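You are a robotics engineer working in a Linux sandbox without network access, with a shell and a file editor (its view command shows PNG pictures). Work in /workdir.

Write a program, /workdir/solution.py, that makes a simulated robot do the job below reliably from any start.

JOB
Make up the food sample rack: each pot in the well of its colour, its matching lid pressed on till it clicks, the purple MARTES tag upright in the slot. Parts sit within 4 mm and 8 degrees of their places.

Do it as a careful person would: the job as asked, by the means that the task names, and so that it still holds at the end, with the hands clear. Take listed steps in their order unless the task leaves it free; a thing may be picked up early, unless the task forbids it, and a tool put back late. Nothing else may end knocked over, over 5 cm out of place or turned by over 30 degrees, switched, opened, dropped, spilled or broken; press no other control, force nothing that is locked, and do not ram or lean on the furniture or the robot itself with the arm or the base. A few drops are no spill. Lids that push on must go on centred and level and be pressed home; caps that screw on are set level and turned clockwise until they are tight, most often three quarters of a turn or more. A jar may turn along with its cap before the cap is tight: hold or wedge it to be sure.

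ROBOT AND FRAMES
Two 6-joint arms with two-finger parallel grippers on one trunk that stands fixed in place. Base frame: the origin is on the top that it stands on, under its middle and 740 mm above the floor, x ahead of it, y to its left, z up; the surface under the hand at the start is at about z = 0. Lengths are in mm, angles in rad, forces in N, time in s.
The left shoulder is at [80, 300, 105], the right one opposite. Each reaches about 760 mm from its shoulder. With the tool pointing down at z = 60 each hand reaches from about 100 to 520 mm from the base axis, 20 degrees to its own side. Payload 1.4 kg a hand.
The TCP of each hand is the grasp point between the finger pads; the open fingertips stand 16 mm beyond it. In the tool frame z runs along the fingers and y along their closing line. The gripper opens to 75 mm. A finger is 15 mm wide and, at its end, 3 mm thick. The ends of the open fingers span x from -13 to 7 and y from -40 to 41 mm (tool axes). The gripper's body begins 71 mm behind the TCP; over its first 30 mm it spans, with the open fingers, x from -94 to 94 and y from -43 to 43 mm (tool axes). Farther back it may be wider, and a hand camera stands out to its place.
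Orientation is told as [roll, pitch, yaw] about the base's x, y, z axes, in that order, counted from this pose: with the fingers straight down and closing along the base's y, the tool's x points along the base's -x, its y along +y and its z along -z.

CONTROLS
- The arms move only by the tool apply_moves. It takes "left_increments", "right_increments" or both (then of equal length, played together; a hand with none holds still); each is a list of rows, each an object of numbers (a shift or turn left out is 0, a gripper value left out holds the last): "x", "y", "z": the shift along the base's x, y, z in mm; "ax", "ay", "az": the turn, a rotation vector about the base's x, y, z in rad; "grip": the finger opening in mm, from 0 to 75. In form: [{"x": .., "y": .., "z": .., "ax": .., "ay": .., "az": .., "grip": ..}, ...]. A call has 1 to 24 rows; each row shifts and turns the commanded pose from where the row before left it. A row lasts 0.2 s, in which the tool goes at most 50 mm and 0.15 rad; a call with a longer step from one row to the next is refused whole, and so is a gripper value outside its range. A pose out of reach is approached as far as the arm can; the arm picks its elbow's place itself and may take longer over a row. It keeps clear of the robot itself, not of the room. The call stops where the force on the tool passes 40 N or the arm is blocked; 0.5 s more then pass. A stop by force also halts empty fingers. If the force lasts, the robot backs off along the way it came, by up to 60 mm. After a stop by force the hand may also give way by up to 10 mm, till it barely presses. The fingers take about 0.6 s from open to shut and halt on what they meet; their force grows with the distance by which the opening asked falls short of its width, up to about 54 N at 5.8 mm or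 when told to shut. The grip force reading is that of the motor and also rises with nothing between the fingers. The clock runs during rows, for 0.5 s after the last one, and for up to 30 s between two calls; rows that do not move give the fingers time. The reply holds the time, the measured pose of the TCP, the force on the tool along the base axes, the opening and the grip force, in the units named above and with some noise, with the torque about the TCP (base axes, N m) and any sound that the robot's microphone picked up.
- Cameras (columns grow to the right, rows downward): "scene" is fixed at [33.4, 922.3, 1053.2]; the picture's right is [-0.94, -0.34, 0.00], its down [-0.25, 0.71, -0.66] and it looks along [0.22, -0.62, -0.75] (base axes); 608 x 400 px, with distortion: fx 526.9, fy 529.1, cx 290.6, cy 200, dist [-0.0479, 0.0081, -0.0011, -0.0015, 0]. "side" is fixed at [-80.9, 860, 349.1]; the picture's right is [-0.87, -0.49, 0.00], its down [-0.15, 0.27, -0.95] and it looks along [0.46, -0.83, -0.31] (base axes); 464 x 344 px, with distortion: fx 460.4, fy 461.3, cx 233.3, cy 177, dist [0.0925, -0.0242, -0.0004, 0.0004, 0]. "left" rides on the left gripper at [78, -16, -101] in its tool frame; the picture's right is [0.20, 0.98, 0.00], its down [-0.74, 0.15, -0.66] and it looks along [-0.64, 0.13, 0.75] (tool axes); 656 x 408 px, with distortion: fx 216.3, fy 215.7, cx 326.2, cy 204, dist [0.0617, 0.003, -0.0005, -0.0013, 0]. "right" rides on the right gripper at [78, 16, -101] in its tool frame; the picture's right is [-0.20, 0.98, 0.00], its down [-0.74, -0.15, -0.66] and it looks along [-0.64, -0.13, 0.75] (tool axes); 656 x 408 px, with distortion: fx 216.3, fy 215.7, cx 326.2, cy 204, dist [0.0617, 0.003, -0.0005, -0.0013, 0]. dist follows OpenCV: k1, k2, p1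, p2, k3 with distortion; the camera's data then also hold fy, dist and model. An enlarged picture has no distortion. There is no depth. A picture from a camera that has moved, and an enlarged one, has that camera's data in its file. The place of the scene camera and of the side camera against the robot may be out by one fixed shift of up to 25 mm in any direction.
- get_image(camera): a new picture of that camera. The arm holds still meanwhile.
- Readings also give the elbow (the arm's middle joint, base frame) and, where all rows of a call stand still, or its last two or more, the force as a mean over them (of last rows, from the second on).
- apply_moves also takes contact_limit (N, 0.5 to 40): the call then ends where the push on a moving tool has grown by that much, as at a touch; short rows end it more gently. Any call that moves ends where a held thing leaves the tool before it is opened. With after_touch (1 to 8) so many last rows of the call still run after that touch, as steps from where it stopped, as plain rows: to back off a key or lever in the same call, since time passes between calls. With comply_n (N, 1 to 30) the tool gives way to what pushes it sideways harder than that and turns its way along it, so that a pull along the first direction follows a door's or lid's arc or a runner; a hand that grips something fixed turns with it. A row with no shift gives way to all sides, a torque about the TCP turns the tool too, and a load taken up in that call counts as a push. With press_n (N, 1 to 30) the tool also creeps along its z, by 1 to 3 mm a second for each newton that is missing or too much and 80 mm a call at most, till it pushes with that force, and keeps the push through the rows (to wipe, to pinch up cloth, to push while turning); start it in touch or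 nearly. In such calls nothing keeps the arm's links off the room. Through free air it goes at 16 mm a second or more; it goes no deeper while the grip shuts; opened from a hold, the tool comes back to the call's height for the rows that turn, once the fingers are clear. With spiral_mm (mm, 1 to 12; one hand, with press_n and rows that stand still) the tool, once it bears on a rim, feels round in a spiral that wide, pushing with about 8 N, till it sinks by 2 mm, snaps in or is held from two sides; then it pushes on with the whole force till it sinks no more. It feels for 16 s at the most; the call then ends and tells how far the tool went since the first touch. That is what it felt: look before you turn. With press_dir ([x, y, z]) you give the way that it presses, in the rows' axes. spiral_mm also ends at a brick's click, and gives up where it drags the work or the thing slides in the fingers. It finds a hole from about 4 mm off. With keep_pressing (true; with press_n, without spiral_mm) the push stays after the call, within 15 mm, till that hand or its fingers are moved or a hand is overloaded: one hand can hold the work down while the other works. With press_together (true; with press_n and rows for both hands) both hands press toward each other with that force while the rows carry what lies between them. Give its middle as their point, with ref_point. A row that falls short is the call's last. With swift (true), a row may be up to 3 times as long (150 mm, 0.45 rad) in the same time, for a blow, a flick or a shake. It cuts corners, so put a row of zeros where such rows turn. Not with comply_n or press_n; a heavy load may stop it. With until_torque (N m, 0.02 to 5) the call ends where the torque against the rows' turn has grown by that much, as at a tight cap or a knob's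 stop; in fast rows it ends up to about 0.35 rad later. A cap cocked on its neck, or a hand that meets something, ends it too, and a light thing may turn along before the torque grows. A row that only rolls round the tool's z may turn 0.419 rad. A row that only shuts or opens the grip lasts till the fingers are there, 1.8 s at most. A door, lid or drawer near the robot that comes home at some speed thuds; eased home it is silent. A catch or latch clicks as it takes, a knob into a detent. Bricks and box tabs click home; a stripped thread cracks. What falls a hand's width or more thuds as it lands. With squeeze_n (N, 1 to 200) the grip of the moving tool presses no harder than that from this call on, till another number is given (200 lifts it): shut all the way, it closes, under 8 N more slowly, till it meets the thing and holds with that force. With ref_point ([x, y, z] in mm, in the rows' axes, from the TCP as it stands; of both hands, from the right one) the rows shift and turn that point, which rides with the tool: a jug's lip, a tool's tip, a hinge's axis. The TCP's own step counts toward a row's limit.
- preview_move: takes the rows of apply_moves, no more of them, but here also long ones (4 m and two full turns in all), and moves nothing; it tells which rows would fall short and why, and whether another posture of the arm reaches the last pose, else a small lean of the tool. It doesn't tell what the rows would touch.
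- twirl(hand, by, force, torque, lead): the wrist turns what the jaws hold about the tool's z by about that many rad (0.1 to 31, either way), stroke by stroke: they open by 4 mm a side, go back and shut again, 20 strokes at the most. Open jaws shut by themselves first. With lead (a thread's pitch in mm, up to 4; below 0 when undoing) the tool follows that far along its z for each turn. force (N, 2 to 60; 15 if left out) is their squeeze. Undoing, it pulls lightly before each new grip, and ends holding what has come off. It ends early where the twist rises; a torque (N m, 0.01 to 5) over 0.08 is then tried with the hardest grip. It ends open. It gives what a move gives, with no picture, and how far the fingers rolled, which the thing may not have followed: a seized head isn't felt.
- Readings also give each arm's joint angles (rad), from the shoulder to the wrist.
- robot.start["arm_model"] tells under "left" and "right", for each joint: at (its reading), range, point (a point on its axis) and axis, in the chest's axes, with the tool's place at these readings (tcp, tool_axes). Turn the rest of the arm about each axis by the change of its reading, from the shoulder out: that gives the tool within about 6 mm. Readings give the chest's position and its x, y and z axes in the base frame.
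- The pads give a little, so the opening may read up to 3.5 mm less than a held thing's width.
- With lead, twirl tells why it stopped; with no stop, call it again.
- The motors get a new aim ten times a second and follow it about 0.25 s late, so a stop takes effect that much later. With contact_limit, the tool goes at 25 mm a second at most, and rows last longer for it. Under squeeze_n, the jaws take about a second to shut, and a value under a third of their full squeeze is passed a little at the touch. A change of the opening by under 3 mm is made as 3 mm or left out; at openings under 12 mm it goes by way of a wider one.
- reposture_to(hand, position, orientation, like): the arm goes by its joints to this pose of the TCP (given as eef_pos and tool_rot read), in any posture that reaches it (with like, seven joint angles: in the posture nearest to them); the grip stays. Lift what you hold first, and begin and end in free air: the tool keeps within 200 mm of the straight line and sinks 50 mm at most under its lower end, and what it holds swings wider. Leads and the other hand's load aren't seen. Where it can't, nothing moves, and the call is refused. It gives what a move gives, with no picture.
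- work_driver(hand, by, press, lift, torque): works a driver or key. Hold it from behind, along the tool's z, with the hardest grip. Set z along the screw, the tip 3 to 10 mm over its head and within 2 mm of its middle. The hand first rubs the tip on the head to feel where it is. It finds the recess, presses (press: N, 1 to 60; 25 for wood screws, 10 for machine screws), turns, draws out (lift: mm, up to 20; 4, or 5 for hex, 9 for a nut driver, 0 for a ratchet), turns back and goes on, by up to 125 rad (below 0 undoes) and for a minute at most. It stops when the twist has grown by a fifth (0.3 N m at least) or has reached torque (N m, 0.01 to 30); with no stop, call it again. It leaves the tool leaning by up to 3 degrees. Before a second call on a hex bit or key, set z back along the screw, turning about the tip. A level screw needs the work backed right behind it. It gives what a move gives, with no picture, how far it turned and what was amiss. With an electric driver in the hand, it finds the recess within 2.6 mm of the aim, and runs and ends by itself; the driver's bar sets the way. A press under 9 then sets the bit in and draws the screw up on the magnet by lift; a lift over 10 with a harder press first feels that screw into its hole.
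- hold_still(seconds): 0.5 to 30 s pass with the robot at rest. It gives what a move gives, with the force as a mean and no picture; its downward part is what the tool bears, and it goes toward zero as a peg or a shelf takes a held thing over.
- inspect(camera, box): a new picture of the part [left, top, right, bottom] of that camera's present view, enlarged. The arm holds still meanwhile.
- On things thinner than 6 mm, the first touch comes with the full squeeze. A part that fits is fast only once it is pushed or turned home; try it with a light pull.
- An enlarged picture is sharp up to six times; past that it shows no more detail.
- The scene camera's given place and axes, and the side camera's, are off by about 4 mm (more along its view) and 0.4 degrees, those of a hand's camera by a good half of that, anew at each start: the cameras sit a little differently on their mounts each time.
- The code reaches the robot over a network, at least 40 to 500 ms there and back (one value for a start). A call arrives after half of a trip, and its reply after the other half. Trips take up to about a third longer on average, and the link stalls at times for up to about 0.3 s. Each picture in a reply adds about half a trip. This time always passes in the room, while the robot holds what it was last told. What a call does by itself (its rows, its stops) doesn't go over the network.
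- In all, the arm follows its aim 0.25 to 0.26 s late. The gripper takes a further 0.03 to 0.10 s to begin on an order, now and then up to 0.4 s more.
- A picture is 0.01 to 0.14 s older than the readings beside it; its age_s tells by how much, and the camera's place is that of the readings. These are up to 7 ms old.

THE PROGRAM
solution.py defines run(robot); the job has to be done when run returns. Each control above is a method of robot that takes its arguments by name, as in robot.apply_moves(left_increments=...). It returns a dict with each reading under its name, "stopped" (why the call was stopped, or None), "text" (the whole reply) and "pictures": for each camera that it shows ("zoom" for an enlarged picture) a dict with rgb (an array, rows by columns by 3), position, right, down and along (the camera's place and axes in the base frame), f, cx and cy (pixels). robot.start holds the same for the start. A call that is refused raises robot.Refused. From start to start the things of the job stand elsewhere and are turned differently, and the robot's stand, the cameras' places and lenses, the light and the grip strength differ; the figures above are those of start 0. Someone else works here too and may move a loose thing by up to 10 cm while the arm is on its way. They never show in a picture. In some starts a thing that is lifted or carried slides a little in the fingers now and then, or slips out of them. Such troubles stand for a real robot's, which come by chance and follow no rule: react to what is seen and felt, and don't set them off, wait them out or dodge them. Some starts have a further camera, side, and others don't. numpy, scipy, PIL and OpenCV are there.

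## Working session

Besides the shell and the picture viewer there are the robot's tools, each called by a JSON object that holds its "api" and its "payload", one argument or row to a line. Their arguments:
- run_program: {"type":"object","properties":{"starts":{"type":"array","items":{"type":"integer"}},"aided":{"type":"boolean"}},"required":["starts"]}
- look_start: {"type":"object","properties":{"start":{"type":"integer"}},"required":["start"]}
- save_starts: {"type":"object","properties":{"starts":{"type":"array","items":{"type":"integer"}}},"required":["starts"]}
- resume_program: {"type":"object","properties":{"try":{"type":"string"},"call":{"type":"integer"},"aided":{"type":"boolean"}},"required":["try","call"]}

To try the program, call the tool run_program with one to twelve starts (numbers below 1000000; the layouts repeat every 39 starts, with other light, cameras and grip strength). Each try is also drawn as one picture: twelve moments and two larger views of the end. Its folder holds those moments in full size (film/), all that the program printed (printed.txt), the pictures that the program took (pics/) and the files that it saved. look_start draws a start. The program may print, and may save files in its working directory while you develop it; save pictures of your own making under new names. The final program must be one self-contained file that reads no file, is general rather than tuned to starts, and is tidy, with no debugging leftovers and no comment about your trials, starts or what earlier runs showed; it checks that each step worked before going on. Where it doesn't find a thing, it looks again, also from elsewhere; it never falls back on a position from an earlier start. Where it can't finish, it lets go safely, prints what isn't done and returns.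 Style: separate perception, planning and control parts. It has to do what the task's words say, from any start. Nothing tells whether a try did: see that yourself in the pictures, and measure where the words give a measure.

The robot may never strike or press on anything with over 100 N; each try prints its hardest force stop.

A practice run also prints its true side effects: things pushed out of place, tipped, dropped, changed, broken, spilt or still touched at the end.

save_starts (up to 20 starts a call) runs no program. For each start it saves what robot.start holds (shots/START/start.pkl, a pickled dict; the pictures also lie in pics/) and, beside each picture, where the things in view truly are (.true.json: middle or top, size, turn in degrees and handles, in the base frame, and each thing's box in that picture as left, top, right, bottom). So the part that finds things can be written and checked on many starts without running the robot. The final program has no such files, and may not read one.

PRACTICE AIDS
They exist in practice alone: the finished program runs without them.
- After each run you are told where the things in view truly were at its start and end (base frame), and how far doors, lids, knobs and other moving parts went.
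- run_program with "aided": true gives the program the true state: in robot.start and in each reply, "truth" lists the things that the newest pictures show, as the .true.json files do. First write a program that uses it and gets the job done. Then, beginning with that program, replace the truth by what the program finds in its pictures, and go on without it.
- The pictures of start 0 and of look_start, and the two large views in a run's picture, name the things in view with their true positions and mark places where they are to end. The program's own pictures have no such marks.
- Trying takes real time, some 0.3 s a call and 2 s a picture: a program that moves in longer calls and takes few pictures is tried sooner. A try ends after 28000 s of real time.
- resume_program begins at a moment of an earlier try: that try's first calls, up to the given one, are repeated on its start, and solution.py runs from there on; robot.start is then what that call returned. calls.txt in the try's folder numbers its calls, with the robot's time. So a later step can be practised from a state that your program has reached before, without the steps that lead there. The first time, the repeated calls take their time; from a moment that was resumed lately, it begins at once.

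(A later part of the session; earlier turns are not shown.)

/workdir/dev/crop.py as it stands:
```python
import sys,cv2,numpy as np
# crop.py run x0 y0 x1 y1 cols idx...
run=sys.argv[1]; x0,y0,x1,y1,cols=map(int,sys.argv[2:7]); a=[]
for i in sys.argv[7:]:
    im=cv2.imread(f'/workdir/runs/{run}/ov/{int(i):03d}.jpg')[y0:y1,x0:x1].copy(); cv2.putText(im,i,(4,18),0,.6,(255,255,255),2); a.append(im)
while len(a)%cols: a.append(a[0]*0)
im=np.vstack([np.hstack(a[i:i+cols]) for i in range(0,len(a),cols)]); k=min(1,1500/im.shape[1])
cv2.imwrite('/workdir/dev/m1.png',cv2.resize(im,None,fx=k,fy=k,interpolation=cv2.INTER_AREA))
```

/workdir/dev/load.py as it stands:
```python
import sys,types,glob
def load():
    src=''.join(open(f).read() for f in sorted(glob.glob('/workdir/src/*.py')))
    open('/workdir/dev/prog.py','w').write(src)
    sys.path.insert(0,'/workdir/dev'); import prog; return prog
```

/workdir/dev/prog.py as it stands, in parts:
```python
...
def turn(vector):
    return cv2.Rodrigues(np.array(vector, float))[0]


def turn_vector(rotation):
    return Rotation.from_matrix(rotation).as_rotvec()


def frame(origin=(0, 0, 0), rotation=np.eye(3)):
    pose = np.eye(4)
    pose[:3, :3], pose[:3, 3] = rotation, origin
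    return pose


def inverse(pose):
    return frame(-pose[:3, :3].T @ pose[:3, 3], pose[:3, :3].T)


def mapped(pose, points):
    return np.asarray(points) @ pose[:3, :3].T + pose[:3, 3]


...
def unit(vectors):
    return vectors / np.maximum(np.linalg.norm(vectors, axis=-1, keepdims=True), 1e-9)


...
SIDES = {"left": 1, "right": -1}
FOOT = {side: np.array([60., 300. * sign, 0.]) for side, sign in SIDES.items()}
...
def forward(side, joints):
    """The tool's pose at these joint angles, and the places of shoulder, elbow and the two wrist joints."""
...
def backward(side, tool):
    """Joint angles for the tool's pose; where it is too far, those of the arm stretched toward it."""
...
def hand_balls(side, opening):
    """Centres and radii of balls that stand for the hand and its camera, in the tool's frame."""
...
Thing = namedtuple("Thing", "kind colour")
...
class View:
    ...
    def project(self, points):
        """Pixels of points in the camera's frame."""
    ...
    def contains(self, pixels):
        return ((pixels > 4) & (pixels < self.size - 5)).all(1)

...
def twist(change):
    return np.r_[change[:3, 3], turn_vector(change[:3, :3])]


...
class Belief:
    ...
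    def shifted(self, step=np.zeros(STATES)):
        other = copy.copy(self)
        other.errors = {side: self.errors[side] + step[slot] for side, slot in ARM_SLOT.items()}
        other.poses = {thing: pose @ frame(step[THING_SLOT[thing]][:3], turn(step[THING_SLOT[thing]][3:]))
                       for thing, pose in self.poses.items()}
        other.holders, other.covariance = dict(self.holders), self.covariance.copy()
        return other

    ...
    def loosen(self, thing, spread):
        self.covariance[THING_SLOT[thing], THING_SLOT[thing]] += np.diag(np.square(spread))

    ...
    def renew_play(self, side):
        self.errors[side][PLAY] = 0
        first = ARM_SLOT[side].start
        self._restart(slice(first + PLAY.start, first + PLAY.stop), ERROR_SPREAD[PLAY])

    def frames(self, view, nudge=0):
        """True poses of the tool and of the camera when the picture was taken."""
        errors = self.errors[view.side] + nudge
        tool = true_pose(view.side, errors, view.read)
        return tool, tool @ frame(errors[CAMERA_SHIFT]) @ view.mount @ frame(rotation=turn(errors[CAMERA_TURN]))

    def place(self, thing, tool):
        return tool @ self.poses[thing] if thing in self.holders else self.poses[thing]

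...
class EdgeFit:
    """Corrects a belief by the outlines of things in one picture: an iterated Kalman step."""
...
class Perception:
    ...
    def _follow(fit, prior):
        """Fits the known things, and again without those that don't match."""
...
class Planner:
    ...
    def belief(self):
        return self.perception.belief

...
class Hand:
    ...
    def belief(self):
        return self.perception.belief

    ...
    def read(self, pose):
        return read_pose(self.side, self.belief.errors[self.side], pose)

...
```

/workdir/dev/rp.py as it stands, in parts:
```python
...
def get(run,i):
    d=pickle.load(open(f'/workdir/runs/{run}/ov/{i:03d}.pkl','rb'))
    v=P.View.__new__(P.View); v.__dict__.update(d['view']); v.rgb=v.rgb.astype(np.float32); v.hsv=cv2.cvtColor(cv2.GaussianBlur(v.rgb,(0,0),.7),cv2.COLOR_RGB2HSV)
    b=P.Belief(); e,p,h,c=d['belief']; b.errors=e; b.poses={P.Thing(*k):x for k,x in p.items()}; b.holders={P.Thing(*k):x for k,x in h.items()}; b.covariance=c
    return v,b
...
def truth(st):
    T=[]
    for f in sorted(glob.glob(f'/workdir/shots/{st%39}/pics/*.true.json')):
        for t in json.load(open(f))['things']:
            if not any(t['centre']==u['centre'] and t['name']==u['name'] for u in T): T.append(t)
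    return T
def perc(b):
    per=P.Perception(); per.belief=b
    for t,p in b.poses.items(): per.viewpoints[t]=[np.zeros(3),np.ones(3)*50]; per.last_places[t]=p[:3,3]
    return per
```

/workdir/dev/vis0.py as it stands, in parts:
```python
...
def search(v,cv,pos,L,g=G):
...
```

View /workdir/runs/016_start38/film.png

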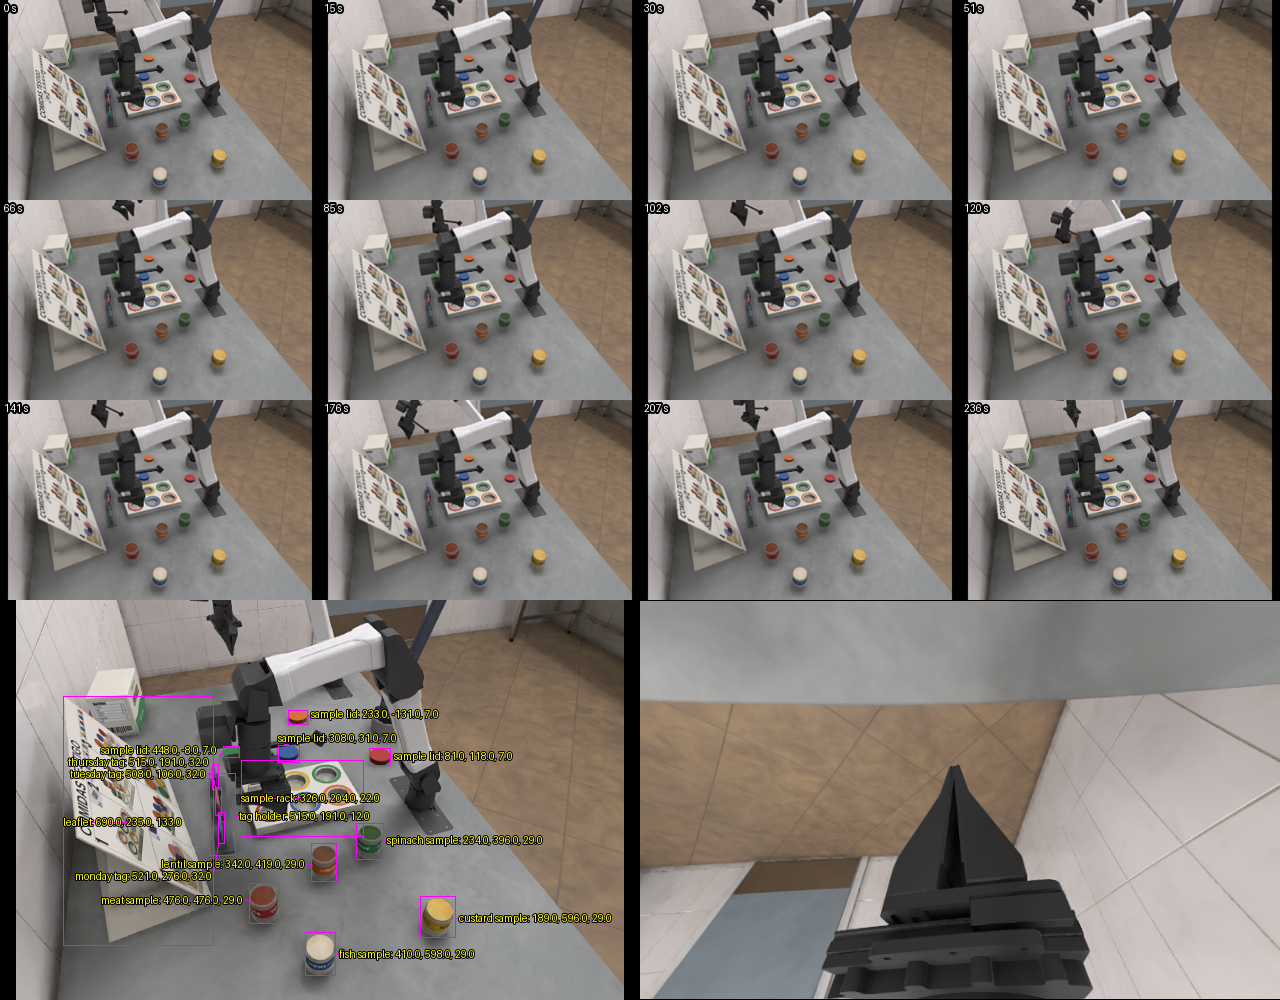

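```bash
cd /workdir && cat > dev/calls.py <<'E'
from rp import *
from scipy.spatial.transform import Rotation as Ro
def loadcalls(run):
    out=[]
    with open(f'/workdir/runs/{run}/calls.pkl','rb') as f:
        while True:
            try: out.append(pickle.load(f))
            except EOFError: return out
def pose(o,s): return P.frame(o[s+'_eef_pos'],Ro.from_euler('xyz',o[s+'_tool_rot']).as_matrix()@P.TOOL_DOWN)
def jac(s,q):
    T=P.forward(s,q)[0]; J=np.zeros((6,6))
    for i in range(6):
        U=P.forward(s,q+1e-5*np.eye(6)[i])[0]; J[:,i]=1e5*np.r_[(U[:3,3]-T[:3,3])/1000,P.turn_vector(U[:3,:3]@T[:3,:3].T)]
    return J
def track(run,s):
    C=loadcalls(run); cmd=pose(C[0][2],s); out=[]
    for n,(k,kw,o) in enumerate(C):
        if k!='apply_moves' or s+'_increments' not in kw: continue
        for r in kw[s+'_increments']:
            cmd=P.frame(cmd[:3,3]+[r.get(c,0) for c in 'xyz'],P.turn([r.get(c,0) for c in('ax','ay','az')])@cmd[:3,:3])
        q=P.backward(s,pose(o,s)); w=np.r_[o[s+'_ft_force'],o[s+'_torque']]
        out.append(dict(n=n,cmd=cmd,pose=pose(o,s),q=q,qc=P.backward(s,cmd),w=w,tau=jac(s,q).T@w,o=o,kw=kw))
    return out
E
cat > dev/t7.py <<'E'
from calls import *
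np.set_printoptions(precision=2)
D=track('016_start38','right')
E=np.array([d['qc']-d['q'] for d in D]); T=np.array([d['tau'] for d in D])
import matplotlib; matplotlib.use('Agg'); import matplotlib.pyplot as pl
f,a=pl.subplots(2,3,figsize=(14,8))
for i in range(6):
    a.flat[i].scatter(np.degrees(E[:,i]),T[:,i],c=np.arange(len(E)),s=10); print(i,np.polyfit(E[:,i],T[:,i],1))
pl.savefig('m1.png',dpi=80)
E
cd dev; python3 t7.py; grep -A14 '== press 330' ../runs/016_start38/log.txt | cut -c1-100
```

```text
== press 330 10 60
  #77 t189 r n10 d[  0.   0. -85.]   -> [ 369.7 -413.8   37.9] F[1.5 0.  1.6] w0.4 g0.0  
  #78 t190 r n4 d[ 0.  0. -8.]   -> [ 371.3 -415.    30.7] F[-0.2  0.4  0.5] w0.4 g0.0  
  #79 t192 r n4 d[ 0.  0. -8.]   -> [ 371.1 -414.    20.8] F[-0.5  0.3  0.2] w0.4 g0.0  
  #80 t193 r n4 d[ 0.  0. -8.]   -> [ 372.  -414.5   17.4] F[ 1.3 -1.2  4.5] w0.4 g0.5  
  #81 t195 r n4 d[ 0.  0. -8.]   -> [ 371.8 -414.8   16.5] F[ 2.1 -0.5  9.6] w0.4 g0.4  
  #82 t196 r n4 d[ 0.  0. -8.]   -> [ 371.7 -414.8   16.1] F[ 0.2  0.5 13.3] w0.4 g1.0  
  #83 t198 r n4 d[ 0.  0. -8.]   -> [ 371.8 -414.5   15.6] F[-1.3 -0.9 18.8] w0.4 g1.7  
  #84 t199 r n4 d[ 0.  0. 16.]   -> [ 371.4 -415.1   16.9] F[-1.7  0.9  6.9] w0.4 g0.7  
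  #85 t200 r n4 d[ 0.  0. 16.]   -> [ 369.3 -413.6   20.2] F[-1.3  0.4 -0.2] w0.4 g0.0  
  #86 t202 r n4 d[ 0.  0. 16.]   -> [ 368.8 -414.3   32.4] F[ 0.9 -0.1 -0.9] w0.4 g0.0  
  #87 t203 r n4 d[ 0.  0. 16.]   -> [ 369.7 -414.6   47.6] F[-0.1  0.2 -0.7] w0.4 g0.0  
  #88 t205 r n4 d[ 0.  0. 16.]   -> [ 369.5 -413.8   63.5] F[ 0.3  0.4 -0.4] w0.4 g0.1  
  #89 t206 r n4 d[ 0.  0. 16.]   -> [ 371.3 -414.7   80.9] F[ 0.5  0.2 -0.7] w0.4 g0.0  
  #90 t207 r n4 d[ 0.  0. 16.]   -> [ 370.9 -414.8   95.3] F[-0.2  0.8 -0.7] w0.4 g0.1  
--
== press 330 10 -60
  #94 t216 r n10 d[  0.   0. -85.]   -> [ 369.2 -412.4   39.3] F[ 0.5 -0.2  1. ] w0.4 g0.1  
  #95 t218 r n4 d[ 0.  0. -8.]   -> [ 370.3 -411.5   31.4] F[-2.2  0.2  0.4] w0.4 g0.1  
  #96 t219 r n4 d[ 0.  0. -8.]   -> [ 371.4 -412.9   21.8] F[0.  0.  0.5] w0.4 g0.1  
  #97 t220 r n4 d[ 0.  0. -8.]   -> [ 370.  -412.3   16.4] F[ 0.6 -0.6  4. ] w0.4 g0.1  
  #98 t222 r n4 d[ 0.  0. -8.]   -> [ 370.  -412.3   15.9] F[ 0.6 -0.3  7.6] w0.0 g0.1  
  #99 t223 r n4 d[ 0.  0. -8.]   -> [ 369.9 -412.    15.7] F[ 1.3 -1.1 13. ] w0.0 g0.0  
  #100 t225 r n4 d[ 0.  0. -8.]   -> [ 370.1 -411.4   15. ] F[ 1.2 -2.1 16.5] w0.0 g0.0  
  #101 t226 r n4 d[ 0.  0. 16.]   -> [ 369.9 -411.9   15.9] F[-3.5  0.3  6.3] w0.0 g0.1  
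  #102 t228 r n4 d[ 0.  0. 16.]   -> [ 370.8 -412.2   21.2] F[-2.3  0.8  0.9] w0.4 g0.1  
  #103 t229 r n4 d[ 0.  0. 16.]   -> [ 370.2 -411.9   33.6] F[ 1.1 -0.2 -0.7] w0.4 g0.1  
  #104 t230 r n4 d[ 0.  0. 16.]   -> [ 369.4 -411.5   50. ] F[ 0.5 -0.2 -1.3] w0.4 g0.0  
  #105 t232 r n4 d[ 0.  0. 16.]   -> [ 369.7 -411.8   65. ] F[-0.2  0.2 -1. ] w0.4 g0.1  
  #106 t233 r n4 d[ 0.  0. 16.]   -> [ 368.7 -411.9   81.5] F[ 0.1  0.1 -0.4] w0.4 g0.1  
  #107 t234 r n4 d[ 0.  0. 16.]   -> [ 369.5 -411.9   97.5] F[ 0.5  0.8 -0.7] w0.4 g0.0  Traceback (most recent call last):
  File "/workdir/dev/t7.py", line 5, in <module>
    import matplotlib; matplotlib.use('Agg'); import matplotlib.pyplot as pl
    ^^^^^^^^^^^^^^^^^
ModuleNotFoundError: No module named 'matplotlib'
```

```bash
cd /workdir/dev && cat > t7.py <<'E'
from calls import *
np.set_printoptions(precision=2)
D=track('016_start38','right')
E=np.array([d['qc']-d['q'] for d in D]); T=np.array([d['tau'] for d in D])
for d,e,t in list(zip(D,E,T))[:16]+list(zip(D,E,T))[72:104]: print(d['n'],np.degrees(e),t,d['w'])
for i in range(6):
    c=np.polyfit(E[:,i],T[:,i],1); print(i,c,np.std(T[:,i]-np.polyval(c,E[:,i])))
E
python3 t7.py
```

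```text
1 [-0.21  0.88 -0.84  0.18 -0.12 -0.21] [ 0.33 -0.5  -1.28 -0.66 -0.18  0.09] [ 3.4  -1.    2.6  -0.04  0.04 -0.03]
2 [-0.36  0.57 -0.27 -0.24  0.23 -0.42] [-0.2   0.18  0.28  0.13  0.13  0.02] [-0.6  -0.4  -0.6  -0.01  0.06 -0.05]
3 [-0.19  0.55 -0.23 -0.26  0.12 -0.36] [ 0.05  0.25  0.11 -0.14 -0.01  0.03] [ 0.5   0.1  -1.   -0.03  0.02 -0.02]
4 [ 0.08  0.15  0.55 -0.47  0.12 -0.03] [-0.04 -0.17 -0.2   0.01  0.01  0.03] [ 0.2  -0.1   0.8   0.    0.03 -0.03]
5 [ 0.06  0.13  0.4  -0.31  0.12  0.  ] [ 0.09 -0.37 -0.25  0.13 -0.08  0.05] [ 0.    0.5   1.7   0.01  0.01 -0.03]
6 [ 0.1   0.16  0.32 -0.26  0.12 -0.01] [ 0.06  0.03  0.18  0.17 -0.07  0.03] [-0.4   0.5   0.2   0.02  0.02 -0.02]
7 [ 0.14  0.46  0.72 -0.95  0.12  0.02] [-0.01 -1.31 -1.74 -0.39 -0.02  0.01] [ 2.4  -0.9   4.7   0.02  0.01 -0.01]
8 [ 0.08  1.46  1.4  -2.4   0.12  0.02] [ 0.04 -2.51 -2.18  0.28 -0.   -0.03] [ 0.7  -0.2  10.5  -0.01  0.01  0.03]
9 [ 0.04  2.31  2.28 -4.14  0.12 -0.02] [-0.34 -3.79 -3.17  0.54  0.28 -0.09] [ 0.1  -1.6  16.   -0.04  0.02  0.03]
10 [ 0.01  0.74  0.43 -0.71  0.12 -0.05] [ 0.17 -0.81 -0.54  0.16 -0.11  0.01] [-0.2   0.7   3.3  -0.02 -0.08  0.02]
11 [-0.08 -0.07 -0.44  0.34  0.06 -0.13] [ 0.06  0.17  0.44  0.21 -0.05 -0.02] [-1.    0.5  -0.5   0.02 -0.04  0.03]
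12 [ 0.02 -0.16 -0.28  0.15  0.06 -0.09] [ 0.08 -0.08 -0.19 -0.13 -0.02  0.  ] [ 0.5   0.1   0.1  -0.03 -0.02  0.01]
13 [-0.11 -0.07 -0.46  0.14  0.06 -0.17] [ 0.05  0.34  0.88  0.46 -0.06  0.02] [-2.    1.   -1.1   0.01 -0.03 -0.01]
14 [-0.07 -0.44 -0.24  0.5   0.06 -0.13] [-0.03 -0.28 -1.71 -1.3   0.03 -0.01] [ 5.1  -2.    0.4  -0.02  0.    0.  ]
15 [ 0.08 -0.21 -0.55  0.36  0.06 -0.09] [-0.    0.05 -0.08 -0.16  0.01 -0.01] [ 0.4  -0.2  -0.4  -0.01 -0.03  0.01]
16 [-0.   -0.29 -0.32  0.33  0.06 -0.17] [ 0.1   0.33  0.33 -0.05 -0.08  0.04] [ 0.    0.5  -1.5  -0.01 -0.02 -0.02]
73 [ 0.1  -0.15 -1.98  1.66  0.07 -0.1 ] [-0.12  1.62  2.6   1.8   0.04  0.02] [-6.5   2.2  -3.2  -0.01 -0.05 -0.03]
74 [-0.07  0.16 -1.53  1.49  0.04 -0.14] [-0.13 -0.53 -0.99 -0.75  0.02 -0.03] [ 2.7  -1.3   1.2   0.03  0.03  0.03]
75 [ 0.46 -0.4  -0.46  0.74  0.45  0.15] [ 0.16 -0.09 -0.63 -0.51 -0.11 -0.06] [ 2.2  -0.3   0.5   0.05  0.01  0.  ]
76 [ 0.41 -0.46 -0.39  0.67  0.35  0.11] [ 0.1  -0.   -0.14 -0.14 -0.05 -0.01] [ 0.6   0.1   0.    0.   -0.01  0.  ]
77 [ 0.17 -0.06 -0.5   0.75  0.38  0.04] [ 0.17 -0.56 -0.82 -0.32 -0.08 -0.04] [1.5  0.   1.6  0.03 0.02 0.  ]
78 [ 0.3  -0.27 -0.03  0.64  0.43  0.15] [ 0.09 -0.13 -0.01  0.08 -0.07  0.03] [-0.2   0.4   0.5   0.02  0.   -0.01]
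79 [ 0.15 -0.32 -0.43  1.11  0.42 -0.  ] [ 0.03  0.    0.16  0.16 -0.07  0.04] [-0.5   0.3   0.2   0.06  0.   -0.01]
80 [ 0.12 -0.11  0.41  0.13  0.31 -0.04] [-0.2  -1.48 -1.54 -0.34  0.14 -0.1 ] [ 1.3  -1.2   4.5   0.05  0.05  0.03]
81 [ 0.2   0.77  0.99 -1.03  0.32 -0.18] [ 0.12 -3.08 -2.88 -0.44 -0.   -0.08] [ 2.1  -0.5   9.6   0.11  0.08  0.03]
82 [ 0.2   1.77  1.54 -2.25  0.32 -0.17] [ 0.2  -3.98 -2.99  0.12 -0.05  0.02] [ 0.2   0.5  13.3   0.16  0.13  0.02]
83 [ 0.14  2.74  2.12 -3.5   0.26 -0.5 ] [-0.42 -5.6  -3.96  0.32  0.33  0.02] [-1.3  -0.9  18.8   0.15  0.14  0.01]
84 [ 0.26  1.35  0.31 -0.31  0.26 -0.44] [ 0.06 -1.92 -0.93  0.49 -0.    0.11] [-1.7   0.9   6.9   0.05  0.05 -0.02]
85 [ 0.1   0.03 -1.05  1.45  0.23 -0.28] [-0.03  0.15  0.48  0.31  0.05  0.05] [-1.3   0.4  -0.2  -0.05 -0.01 -0.01]
86 [ 0.22 -0.74 -0.95  1.39  0.21 -0.06] [ 0.04  0.2  -0.09 -0.23 -0.02 -0.  ] [ 0.9  -0.1  -0.9  -0.02 -0.01 -0.03]
87 [ 0.22 -0.88 -0.93  1.52  0.21 -0.06] [ 0.05  0.21  0.2   0.02 -0.02  0.01] [-0.1   0.2  -0.7  -0.02 -0.01  0.  ]
88 [ 0.1  -0.68 -1.2   1.59  0.21 -0.07] [ 0.16  0.1   0.03 -0.06 -0.12  0.01] [ 0.3   0.4  -0.4   0.03 -0.03  0.  ]
89 [ 0.13 -0.8  -0.72  1.39  0.18 -0.01] [ 0.08  0.17  0.02 -0.14 -0.05  0.03] [ 0.5   0.2  -0.7  -0.02 -0.03 -0.04]
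90 [ 0.18 -0.82 -1.05  1.56  0.22  0.02] [ 0.24  0.2   0.27  0.08 -0.12  0.02] [-0.2   0.8  -0.7  -0.01 -0.02  0.01]
91 [ 0.21 -0.3  -1.35  1.39  0.19  0.03] [-0.08  0.32  0.35  0.09  0.02 -0.02] [-0.4  -0.2  -1.    0.02  0.01  0.03]
92 [-0.16  0.13 -1.79  1.56  0.01 -0.03] [ 0.    0.39  0.6   0.28  0.   -0.07] [-1.1   0.3  -1.3   0.03 -0.01  0.03]
93 [-0.16  0.13 -1.79  1.56  0.01 -0.03] [-0.07  0.19  0.29  0.12  0.04 -0.02] [-0.6   0.   -0.7   0.   -0.02  0.  ]
94 [ 0.04  0.16 -0.99  1.08  0.02  0.11] [-0.03 -0.36 -0.43 -0.15 -0.02  0.04] [ 0.5  -0.2   1.    0.   -0.02 -0.02]
95 [-0.17 -0.01 -0.76  1.    0.01  0.01] [-0.12  0.08  0.64  0.57  0.11 -0.16] [-2.2   0.2   0.4   0.    0.05  0.06]
96 [-0.02 -0.46 -0.56  1.25  0.02  0.05] [ 0.02 -0.15 -0.11  0.01 -0.03 -0.02] [0.   0.   0.5  0.02 0.   0.02]
97 [-0.03  0.03 -0.58  0.79  0.02  0.04] [-0.12 -1.26 -1.14 -0.14 -0.01  0.02] [ 0.6  -0.6   4.    0.04  0.04  0.  ]
98 [-0.03  0.66  0.42 -0.83  0.03  0.15] [-0.03 -2.3  -1.88 -0.04 -0.07  0.  ] [ 0.6  -0.3   7.6   0.03  0.11  0.  ]
99 [-0.07  1.41  1.35 -2.52  0.02  0.11] [-0.22 -4.02 -3.43 -0.24 -0.09  0.05] [ 1.3  -1.1  13.    0.08  0.12 -0.02]
100 [-0.09  2.37  1.88 -3.7   0.22  0.25] [-0.53 -5.03 -4.24 -0.22  0.    0.02] [ 1.2  -2.1  16.5   0.14  0.21 -0.01]
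101 [-0.06  0.97  0.01 -0.43  0.08  0.17] [-0.3  -1.56 -0.23  0.91  0.07 -0.16] [-3.5   0.3   6.3   0.06  0.07  0.  ]
102 [-0.01 -0.21 -1.05  1.66  0.19  0.08] [ 0.02 -0.08  0.6   0.59 -0.03 -0.12] [-2.3   0.8   0.9   0.03 -0.02  0.03]
103 [-0.03 -0.93 -0.94  1.49  0.17  0.06] [ 0.07  0.12 -0.21 -0.29 -0.08  0.04] [ 1.1  -0.2  -0.7   0.04 -0.04  0.01]
104 [-0.04 -0.62 -1.24  1.47  0.17  0.05] [ 0.02  0.37  0.14 -0.14 -0.05 -0.  ] [ 0.5  -0.2  -1.3   0.06 -0.03  0.03]
0 [-12.48  -0.02] 0.22346569130617017
1 [-81.    -0.39] 0.6070695448282009
2 [-45.34  -0.43] 0.816554469910945
3 [-2.81  0.05] 0.38532840384642747
4 [-6.14  0.  ] 0.0958339287678535
5 [-5.09 -0.01] 0.04204577452577813
```

```bash
cd /workdir && python3 dev/crop.py 015_start0 400 300 900 700 3 65 66 71 && cat > dev/t8.py <<'E'
from rp import *
for i in (66,67,71,72):
    v,b=get('015_start0',i); per=perc(b); t=P.Thing('lid','red')
    b.renew_play(v.side); fit=P.EdgeFit(v,b); per.belief,s=per._follow(fit,b)
    tr=per.belief.shifted(); tr.loosen(t,P.SLID); r,sp=fit.run(tr,[t])
    print(i,s[t],sp[t],P.twist(P.inverse(b.poses[t])@r.poses[t])*[1,1,1,57,57,57])
E
cd dev; python3 t8.py
```

```text
66 Support(points=43, share=0.8269230769230769, matched=np.float64(0.13953488372093023)) Support(points=42, share=0.7777777777777778, matched=np.float64(0.2619047619047619)) [  7.7  -0.6 -10.2   3.1  20.8   0. ]
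67 Support(points=43, share=0.8269230769230769, matched=np.float64(0.16279069767441862)) Support(points=46, share=0.8518518518518519, matched=np.float64(0.4782608695652174)) [ 1.4 -0.7 -9.5  2.8 24.4 -0. ]
71 Support(points=43, share=0.8269230769230769, matched=np.float64(0.13953488372093023)) Support(points=49, share=0.9074074074074074, matched=np.float64(0.20408163265306123)) [ 2.8 -0.2 -9.7  2.8 23.5 -0. ]
72 Support(points=43, share=0.8269230769230769, matched=np.float64(0.13953488372093023)) Support(points=48, share=0.8888888888888888, matched=np.float64(0.3333333333333333)) [ 10.2  -1.2 -10.8   2.   20.   -0. ]
```

View /workdir/dev/m1.png

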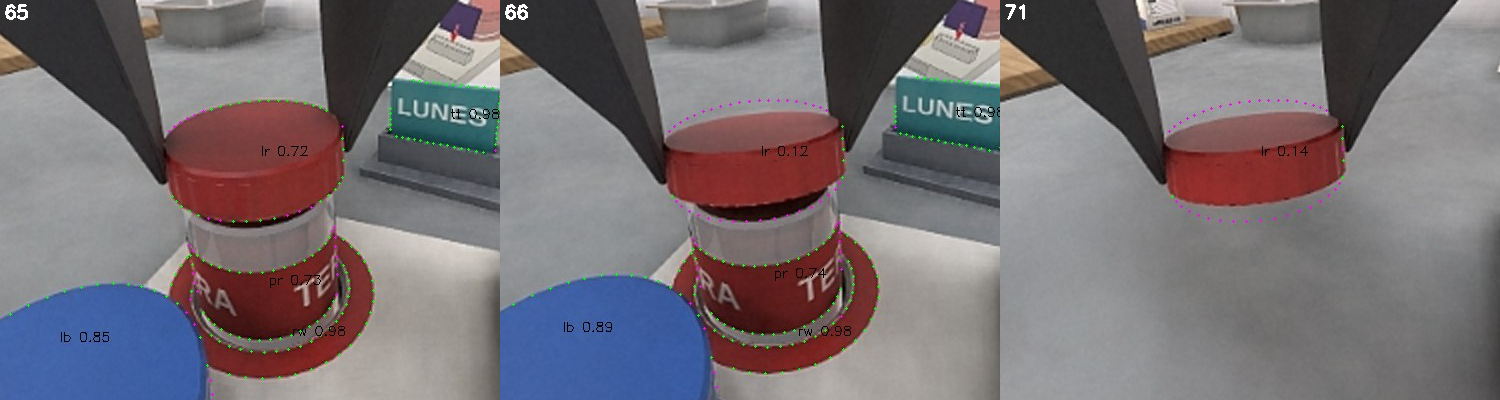

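```bash
cd /workdir/dev && cat > t9.py <<'E'
from rp import *
import collections
R=collections.defaultdict(list)
for run in sorted(glob.glob('/workdir/runs/015_start*')):
    run=os.path.basename(run); n=len(glob.glob(f'/workdir/runs/{run}/ov/*.pkl'))
    for i in range(17,n-1):
        v,_=get(run,i); _,b=get(run,i+1)
        tool,cam=b.frames(v)
        for t in P.LIDS:
            if t not in b.poses or t not in _.poses or (t in b.holders and b.holders[t]!=v.side): continue
            pose=b.place(t,tool); eye=P.mapped(P.inverse(pose),cam[:3,3])
            if np.linalg.norm(eye)>220: continue
            far=np.r_[-P.unit(eye[:2])*20,P.LID_HEIGHT]; px=v.project(P.mapped(P.inverse(cam),P.mapped(pose,[far])))
            if not v.contains(px)[0]: continue
            e=P.unit(eye-far)[2]; R[t.colour,round(e*20)/20].append(v.hsv[int(px[0,1]),int(px[0,0])])
for k in sorted(R):
    if k[1]<.65: a=np.array(R[k]); print(k,len(a),np.percentile((a[:,0]+60)%360-60,[10,50,90]),np.round(np.percentile(a[:,1],[10,50,90])*100))
E
python3 t9.py
```

```text
Traceback (most recent call last):
  File "/workdir/dev/t9.py", line 10, in <module>
    if t not in b.poses or t not in _.poses or (t in b.holders and b.holders[t]!=v.side): continue
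                                    ^^^^^^^
AttributeError: 'View' object has no attribute 'poses'
```

```bash
cd /workdir/dev && sed -i 's/v,_=get(run,i); _,b=get(run,i+1)/v,_=get(run,i); b=get(run,i+1)[1]/' t9.py && python3 t9.py
```

```text
('blue', 0.2) 1 [223.4 223.4 223.4] [40. 40. 40.]
('blue', 0.35) 5 [221.2 221.6 222. ] [49. 54. 55.]
('blue', 0.4) 3 [ -0.4  59.3 189.2] [ 4.  9. 47.]
('blue', 0.45) 14 [  1.8 222.9 228.6] [10. 44. 53.]
('blue', 0.5) 12 [ 43.2 220.8 222.1] [19. 57. 60.]
('blue', 0.55) 27 [ 23.3 221.1 223.2] [ 9. 49. 60.]
('blue', 0.6) 13 [ 78.1 221.8 222.5] [24. 56. 59.]
('green', 0.25) 23 [123.6 126.4 128.5] [18. 20. 22.]
('green', 0.3) 2 [128.3 128.9 129.5] [23. 23. 23.]
('green', 0.35) 3 [ 13.  129.3 134.8] [ 7. 28. 35.]
('green', 0.4) 46 [130.7 132.3 133.1] [33. 35. 36.]
('green', 0.45) 14 [128.6 134.6 136.9] [13. 37. 40.]
('green', 0.5) 9 [ 25.2 131.  159.3] [ 8. 27. 45.]
('green', 0.55) 26 [ 33.4 133.5 136.9] [ 8. 36. 47.]
('green', 0.6) 16 [130.9 134.6 136.9] [21. 44. 51.]
('orange', 0.35) 1 [21.1 21.1 21.1] [69. 69. 69.]
('orange', 0.4) 12 [15.7 19.6 21.1] [43. 64. 71.]
('orange', 0.45) 12 [18.  19.9 37.5] [ 3. 66. 73.]
('orange', 0.5) 13 [ 18.9  21.2 192.2] [ 2. 70. 72.]
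('orange', 0.55) 37 [17.6 19.6 96. ] [ 3. 67. 72.]
('orange', 0.6) 16 [18.5 20.4 21.4] [67. 70. 72.]
('red', 0.3) 1 [-7.5 -7.5 -7.5] [34. 34. 34.]
('red', 0.35) 10 [  0.6  33.1 212.2] [ 1.  1. 49.]
('red', 0.4) 3 [2.  2.2 2.3] [38. 58. 60.]
('red', 0.45) 2 [0.6 1.2 1.7] [51. 57. 64.]
('red', 0.5) 3 [1.2 1.4 2. ] [59. 59. 63.]
('red', 0.55) 21 [1.2 2.  2.6] [54. 58. 66.]
('red', 0.6) 10 [1.4 1.8 2.2] [61. 65. 66.]
('yellow', 0.15) 3 [44.1 44.3 44.4] [48. 49. 51.]
('yellow', 0.2) 1 [44.9 44.9 44.9] [57. 57. 57.]
('yellow', 0.35) 2 [44.2 44.2 44.3] [67. 67. 68.]
('yellow', 0.4) 7 [40.9 42.5 45.2] [57. 58. 69.]
('yellow', 0.45) 9 [41.1 44.4 45.9] [52. 67. 71.]
('yellow', 0.5) 6 [43.8 45.2 45.5] [68. 71. 72.]
('yellow', 0.55) 20 [41.9 44.4 45.5] [66. 69. 72.]
('yellow', 0.6) 12 [42.7 44.7 45.7] [55. 70. 73.]
```

```bash
cd /workdir/dev && cat > t6b.py <<'E'
from rp import *
import re
D=[('right',q,t) for r,ti,y,z,q,t in pickle.load(open('/workdir/runs/016_start38/prev.pkl','rb')) if not (isinstance(t,str) and t=='limit')]
for h,(q,az,r,z,dy,tilt),t in pickle.load(open('/workdir/runs/009_start0/prev.pkl','rb')):
    if 'other arm' in t or 'row 1' in t or r>220: continue
    if np.hypot(*P.forward(h,q)[0][:2,3])>220: D.append((h,np.array(q),t))
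print(len(D))
def feats(side,q):
    tool,(sh,el,_,_)=P.forward(side,q); B=P.hand_balls(side,75); pts=P.mapped(tool,B[:,:3]); out=[]
    for a,b in ((P.FOOT[side],P.FOOT[side]+105*P.Z),(sh,el)):
        u=np.clip((pts-a)@(b-a)/((b-a)@(b-a)),0,1); d=np.linalg.norm(pts-a-np.outer(u,b-a),axis=1)-B[:,3]
        out+=[d.min(),d.argmin()]
    return out
F=np.array([feats(h,q) for h,q,t in D]); Y=np.array([bool(t) for h,q,t in D])
S=np.array([float(re.search(r'short by ([\d.]+)',t).group(1)) if t else 0 for h,q,t in D])
m=Y&(F[:,0]>68)&(F[:,2]>48)
for i in np.where(m)[0]: print(D[i][0],F[i],S[i],np.degrees(D[i][1]),P.forward(*D[i][:2])[0][2,3].round())
for a in (64,68,72,76,80):
    print(a,[(b,(Y&(F[:,0]>a)&(F[:,2]>b)).sum(),(~Y&~((F[:,0]>a)&(F[:,2]>b))).sum()) for b in (44,52,60,68)])
for st in range(39):
    T=truth(st); r=min((min(np.hypot(t['centre'][0]-60,abs(t['centre'][1])-300) for t in T if 'sample' in t['name'])),999)
    if r<150: print(st,round(r),end='; ')
E
python3 t6b.py | sed 's/np.int64//g' | tail -50
```

```text
1615
right [73.2  6.  54.6  4. ] 4.0 [-56.6   8.  135.7  65.6  83.3  11.8] 18.0
right [70.2  4.  48.1  4. ] 7.0 [-55.   -3.1 140.4  62.   84.9  14.3] 18.0
right [68.1  6.  59.2  4. ] 20.0 [-58.8 -16.6 146.4  59.2  85.6  26. ] 18.0
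right [68.4  6.  72.4 25. ] 16.0 [-71.7   4.5 139.3  63.1  76.2  25.1] 18.0
right [73.8  6.  71.4  4. ] 4.0 [-63.8   7.6 136.   64.7  79.5  18.7] 18.0
right [69.6  6.  61.6 31. ] 16.0 [-68.2  -6.4 143.1  60.4  79.6  30.3] 18.0
right [75.6  6.  68.4  4. ] 7.0 [-61.3  -3.2 140.4  61.2  82.1  22.6] 18.0
right [77.6  6.  65.9  4. ] 11.0 [-57.7 -14.2 144.8  58.3  85.4  27.1] 18.0
right [71.8 31.  56.3 31. ] 13.0 [-52.5 -25.3 148.8  56.5  90.   32.6] 18.0
right [73.8 25.  62.8 31. ] 12.0 [-77.8   1.9 141.7  61.1  72.4  33.4] 18.0
right [78.3  6.  79.5 25. ] 6.0 [-70.3   6.1 137.4  63.1  75.6  26.4] 18.0
right [79.5  6.  69.2 31. ] 7.0 [-66.8  -4.4 141.4  59.9  79.2  31.7] 18.0
right [74.4 25.  58.3 31. ] 8.0 [-61.9 -14.8 145.1  57.6  83.8  37.7] 18.0
right [80.2 31.  63.8 31. ] 4.0 [-51.7 -22.5 147.3  55.2  90.   33.4] 18.0
right [68.4 31.  54.  31. ] 6.0 [-44.6 -32.8 151.3  53.9  96.5  40.1] 18.0
right [69.7 25.  56.8 31. ] 15.0 [-83.1  -2.2 145.3  58.4  68.6  42.9] 18.0
right [82.7 25.  70.7 31. ] 3.0 [-76.1   3.4 140.1  60.7  71.6  35.1] 18.0
right [70.  32.  59.8 31. ] 25.0 [-87.3  -8.1 149.9  55.2  65.   54. ] 18.0
right [79.3 25.  65.4 31. ] 8.0 [-81.   -0.8 143.9  57.7  67.8  45. ] 18.0
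right [69.8 32.  57.8 32. ] 25.0 [-79.7 -17.6 150.8  55.3  71.9  64. ] 18.0
right [76.6 31.  61.1 31. ] 6.0 [-75.2 -10.5 146.1  56.3  73.7  53.3] 18.0
right [69.7 33.  55.  33. ] 17.0 [-70.  -24.5 150.9  56.2  80.3  74.9] 18.0
right [69.8 34.  52.3 34. ] 6.0 [-58.4 -28.  150.2  57.8  90.   86.7] 18.0
right [69.  35.  68.1 33. ] 44.0 [-88.2 -15.7 154.9  50.9  61.6  69.4] 18.0
right [84.3 32.  73.  31. ] 9.0 [-83.6  -6.1 148.1  53.4  63.9  58. ] 18.0
right [68.8 35.  62.5 34. ] 40.0 [-78.9 -23.4 154.1  52.5  70.2  80.7] 18.0
right [84.5 33.  71.2 32. ] 9.0 [-76.3 -14.8 148.9  53.3  71.4  67.6] 18.0
right [68.9 36.  56.5 35. ] 15.0 [-67.8 -27.4 152.3  54.6  80.   92.3] 18.0
right [84.3 33.  68.6 33. ] 7.0 [-67.2 -20.9 148.9  54.1  80.2  77.7] 18.0
right [92.4  6.  73.  25. ] 13.0 [-95.6  -2.6 134.9  67.5  75.8  34.3] 45.0
right [73.  57.  54.8 63. ] 20.0 [ 94.1 -15.6 141.8  64.6 104.  -51.5] 45.0
left [79.5 38.  74.6 63. ] 30.0 [-95.8  -2.  140.3  60.4  79.2  28.9] 17.0
left [73.5 25.  55.  25. ] 4.0 [-20.9  -6.9 139.7  66.8 107.5 -40.2] 45.0
right [77.  31.  61.6 31. ] 11.0 [-81.7 -16.3 147.3  55.2  78.7  60.7] 17.0
left [82.2 31.  65.6 31. ] 11.0 [-67.6 -24.7 147.4  53.8  78.2 -73.9] 17.0
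right [88.8 64.  70.7 64. ] 7.0 [ 87.3 -13.6 142.8  61.6 110.6 -61.7] 45.0
right [71.1 66.  52.5 66. ] 14.0 [ 50.7 -27.7 149.   59.4  79.5 -93.8] 17.0
64 [(44, (54), (89)), (52, (41), (168)), (60, (24), (315)), (68, (13), (442))]
68 [(44, (37), (125)), (52, (36), (177)), (60, (22), (315)), (68, (13), (442))]
72 [(44, (22), (188)), (52, (22), (216)), (60, (18), (318)), (68, (11), (444))]
76 [(44, (15), (241)), (52, (15), (265)), (60, (15), (322)), (68, (9), (444))]
80 [(44, (8), (290)), (52, (8), (308)), (60, (8), (344)), (68, (6), (444))]
0 128; 7 108; 9 113; 12 137; 13 112; 14 143; 17 147; 21 127; 25 142; 27 125; 28 143; 33 118; 
```

```bash
cd /workdir/dev && cat > t6c.py <<'E'
exec(open('t6b.py').read().split("def feats")[0])
from scipy.optimize import differential_evolution as de
# points in link-1 frame and fixed frame
PT=[];UP=[];PF=[]
for side,q,t in D:
    tool,(sh,el,_,_)=P.forward(side,q); B=P.hand_balls(side,75); pts=P.mapped(tool,B[:,:3]); s=P.SIDES[side]
    PT.append((pts-P.FOOT[side])@P.turn(-s*q[0]*P.Z)); PF.append(pts-P.FOOT[side])
    u=np.clip((pts-sh)@(el-sh)/((el-sh)@(el-sh)),0,1); UP.append((np.linalg.norm(pts-sh-np.outer(u,el-sh),axis=1)-B[:,3]).min())
PT=np.array(PT);PF=np.array(PF);UP=np.array(UP);R=B[:,3];Y=np.array([bool(t) for h,q,t in D]); sg=np.array([P.SIDES[d[0]] for d in D])
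def seg(Pp,a,b):
    a=np.array(a,float);b=np.array(b,float);u=np.clip((Pp-a)@(b-a)/((b-a)@(b-a)+1e-9),0,1); return (np.linalg.norm(Pp-a-u[...,None]*(b-a),axis=-1)-R).min(1)
def loss(m): return np.mean(np.where(Y,2*np.logaddexp(0,m/2),np.logaddexp(0,-m/2)))
for name,Q in (('link',PT),('link mirrored',PT*np.c_[sg*0+1,sg,sg*0+1][:,None]),('fixed',PF),('fixed mirrored',PF*np.c_[sg*0+1,sg,sg*0+1][:,None])):
    base=seg(PT,(0,0,0),(0,0,105))
    def margin(x): return np.min([base-x[0],UP-x[1],seg(Q,x[2:5],x[5:8])-x[8]],0)
    r=de(lambda x:loss(margin(x)),[(40,80),(30,60)]+[(-80,80),(-80,80),(0,140)]*2+[(20,90)],maxiter=40,popsize=10,seed=0,tol=1e-3)
    m=margin(r.x); print(name,r.x,round(r.fun,3),(Y&(m>0)).sum(),(~Y&(m<0)).sum(),flush=True)
E
time python3 t6c.py
```

```text
1615
link [ 52.2  44.6  33.2  30.    0.  -49.   61.4  74.7  56.5] 0.269 31 76
link mirrored [ 40.7  44.8  63.6  -5.4   0.   63.6 -61.3  44.9  20. ] 0.225 25 67
fixed [ 43.   43.2  11.7 -69.1  39.5  15.9  80.   34.3  32. ] 0.12 19 46
fixed mirrored [ 40.   43.1  13.1  69.1  38.5  -5.6 -80.   60.8  31.4] 0.116 20 46
real	1m44.040s
user	1m23.100s
sys	0m20.505s
```

```bash
cd /workdir/dev && cat > t6d.py <<'E'
exec(open('t6c.py').read().split("for name,Q in")[0])
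A=PF.copy(); A[...,1]=np.abs(A[...,1])
base=seg(PT,(0,0,0),(0,0,105))
def m1(x): return np.min([base-x[0],UP-x[1],seg(A,(x[2],0,x[3]),(x[2],x[4],x[3]))-x[5]],0)
def m2(x): return np.min([base-x[0],UP-x[1],seg(A,(x[2],0,x[3]),(x[2],x[4],x[6]))-x[5]],0)
def m3(x):
    d=np.maximum(np.abs(A-[x[2],0,0])-[x[3],x[4],x[5]],0); return np.min([base-x[0],UP-x[1],(np.linalg.norm(d,axis=-1)-R).min(1)-x[6]],0)
for margin,bd in ((m1,[(40,80),(30,60),(-20,30),(0,80),(40,130),(20,70)]),(m2,[(40,80),(30,60),(-20,30),(0,120),(40,130),(20,70),(-20,80)]),(m3,[(40,80),(30,60),(-20,30),(10,60),(40,130),(0,90),(3,30)])):
    r=de(lambda x:loss(margin(x)),bd,maxiter=40,popsize=10,seed=0,tol=1e-3)
    m=margin(r.x); print(r.x,round(r.fun,3),(Y&(m>0)).sum(),(~Y&(m<0)).sum(),(Y&(m>4)).sum(),(~Y&(m<4)).sum(),flush=True)
E
time python3 t6d.py
```

```text
1615
[40.  43.4 11.  37.7 75.1 31.3] 0.123 18 51 0 117
[40.  43.3 11.7 32.2 73.8 31.1 38.4] 0.123 18 51 0 117
[ 40.   43.2 -14.5  28.5  76.3  42.7  26.7] 0.125 20 52 0 117
real	0m37.743s
user	0m30.459s
sys	0m7.271s
```

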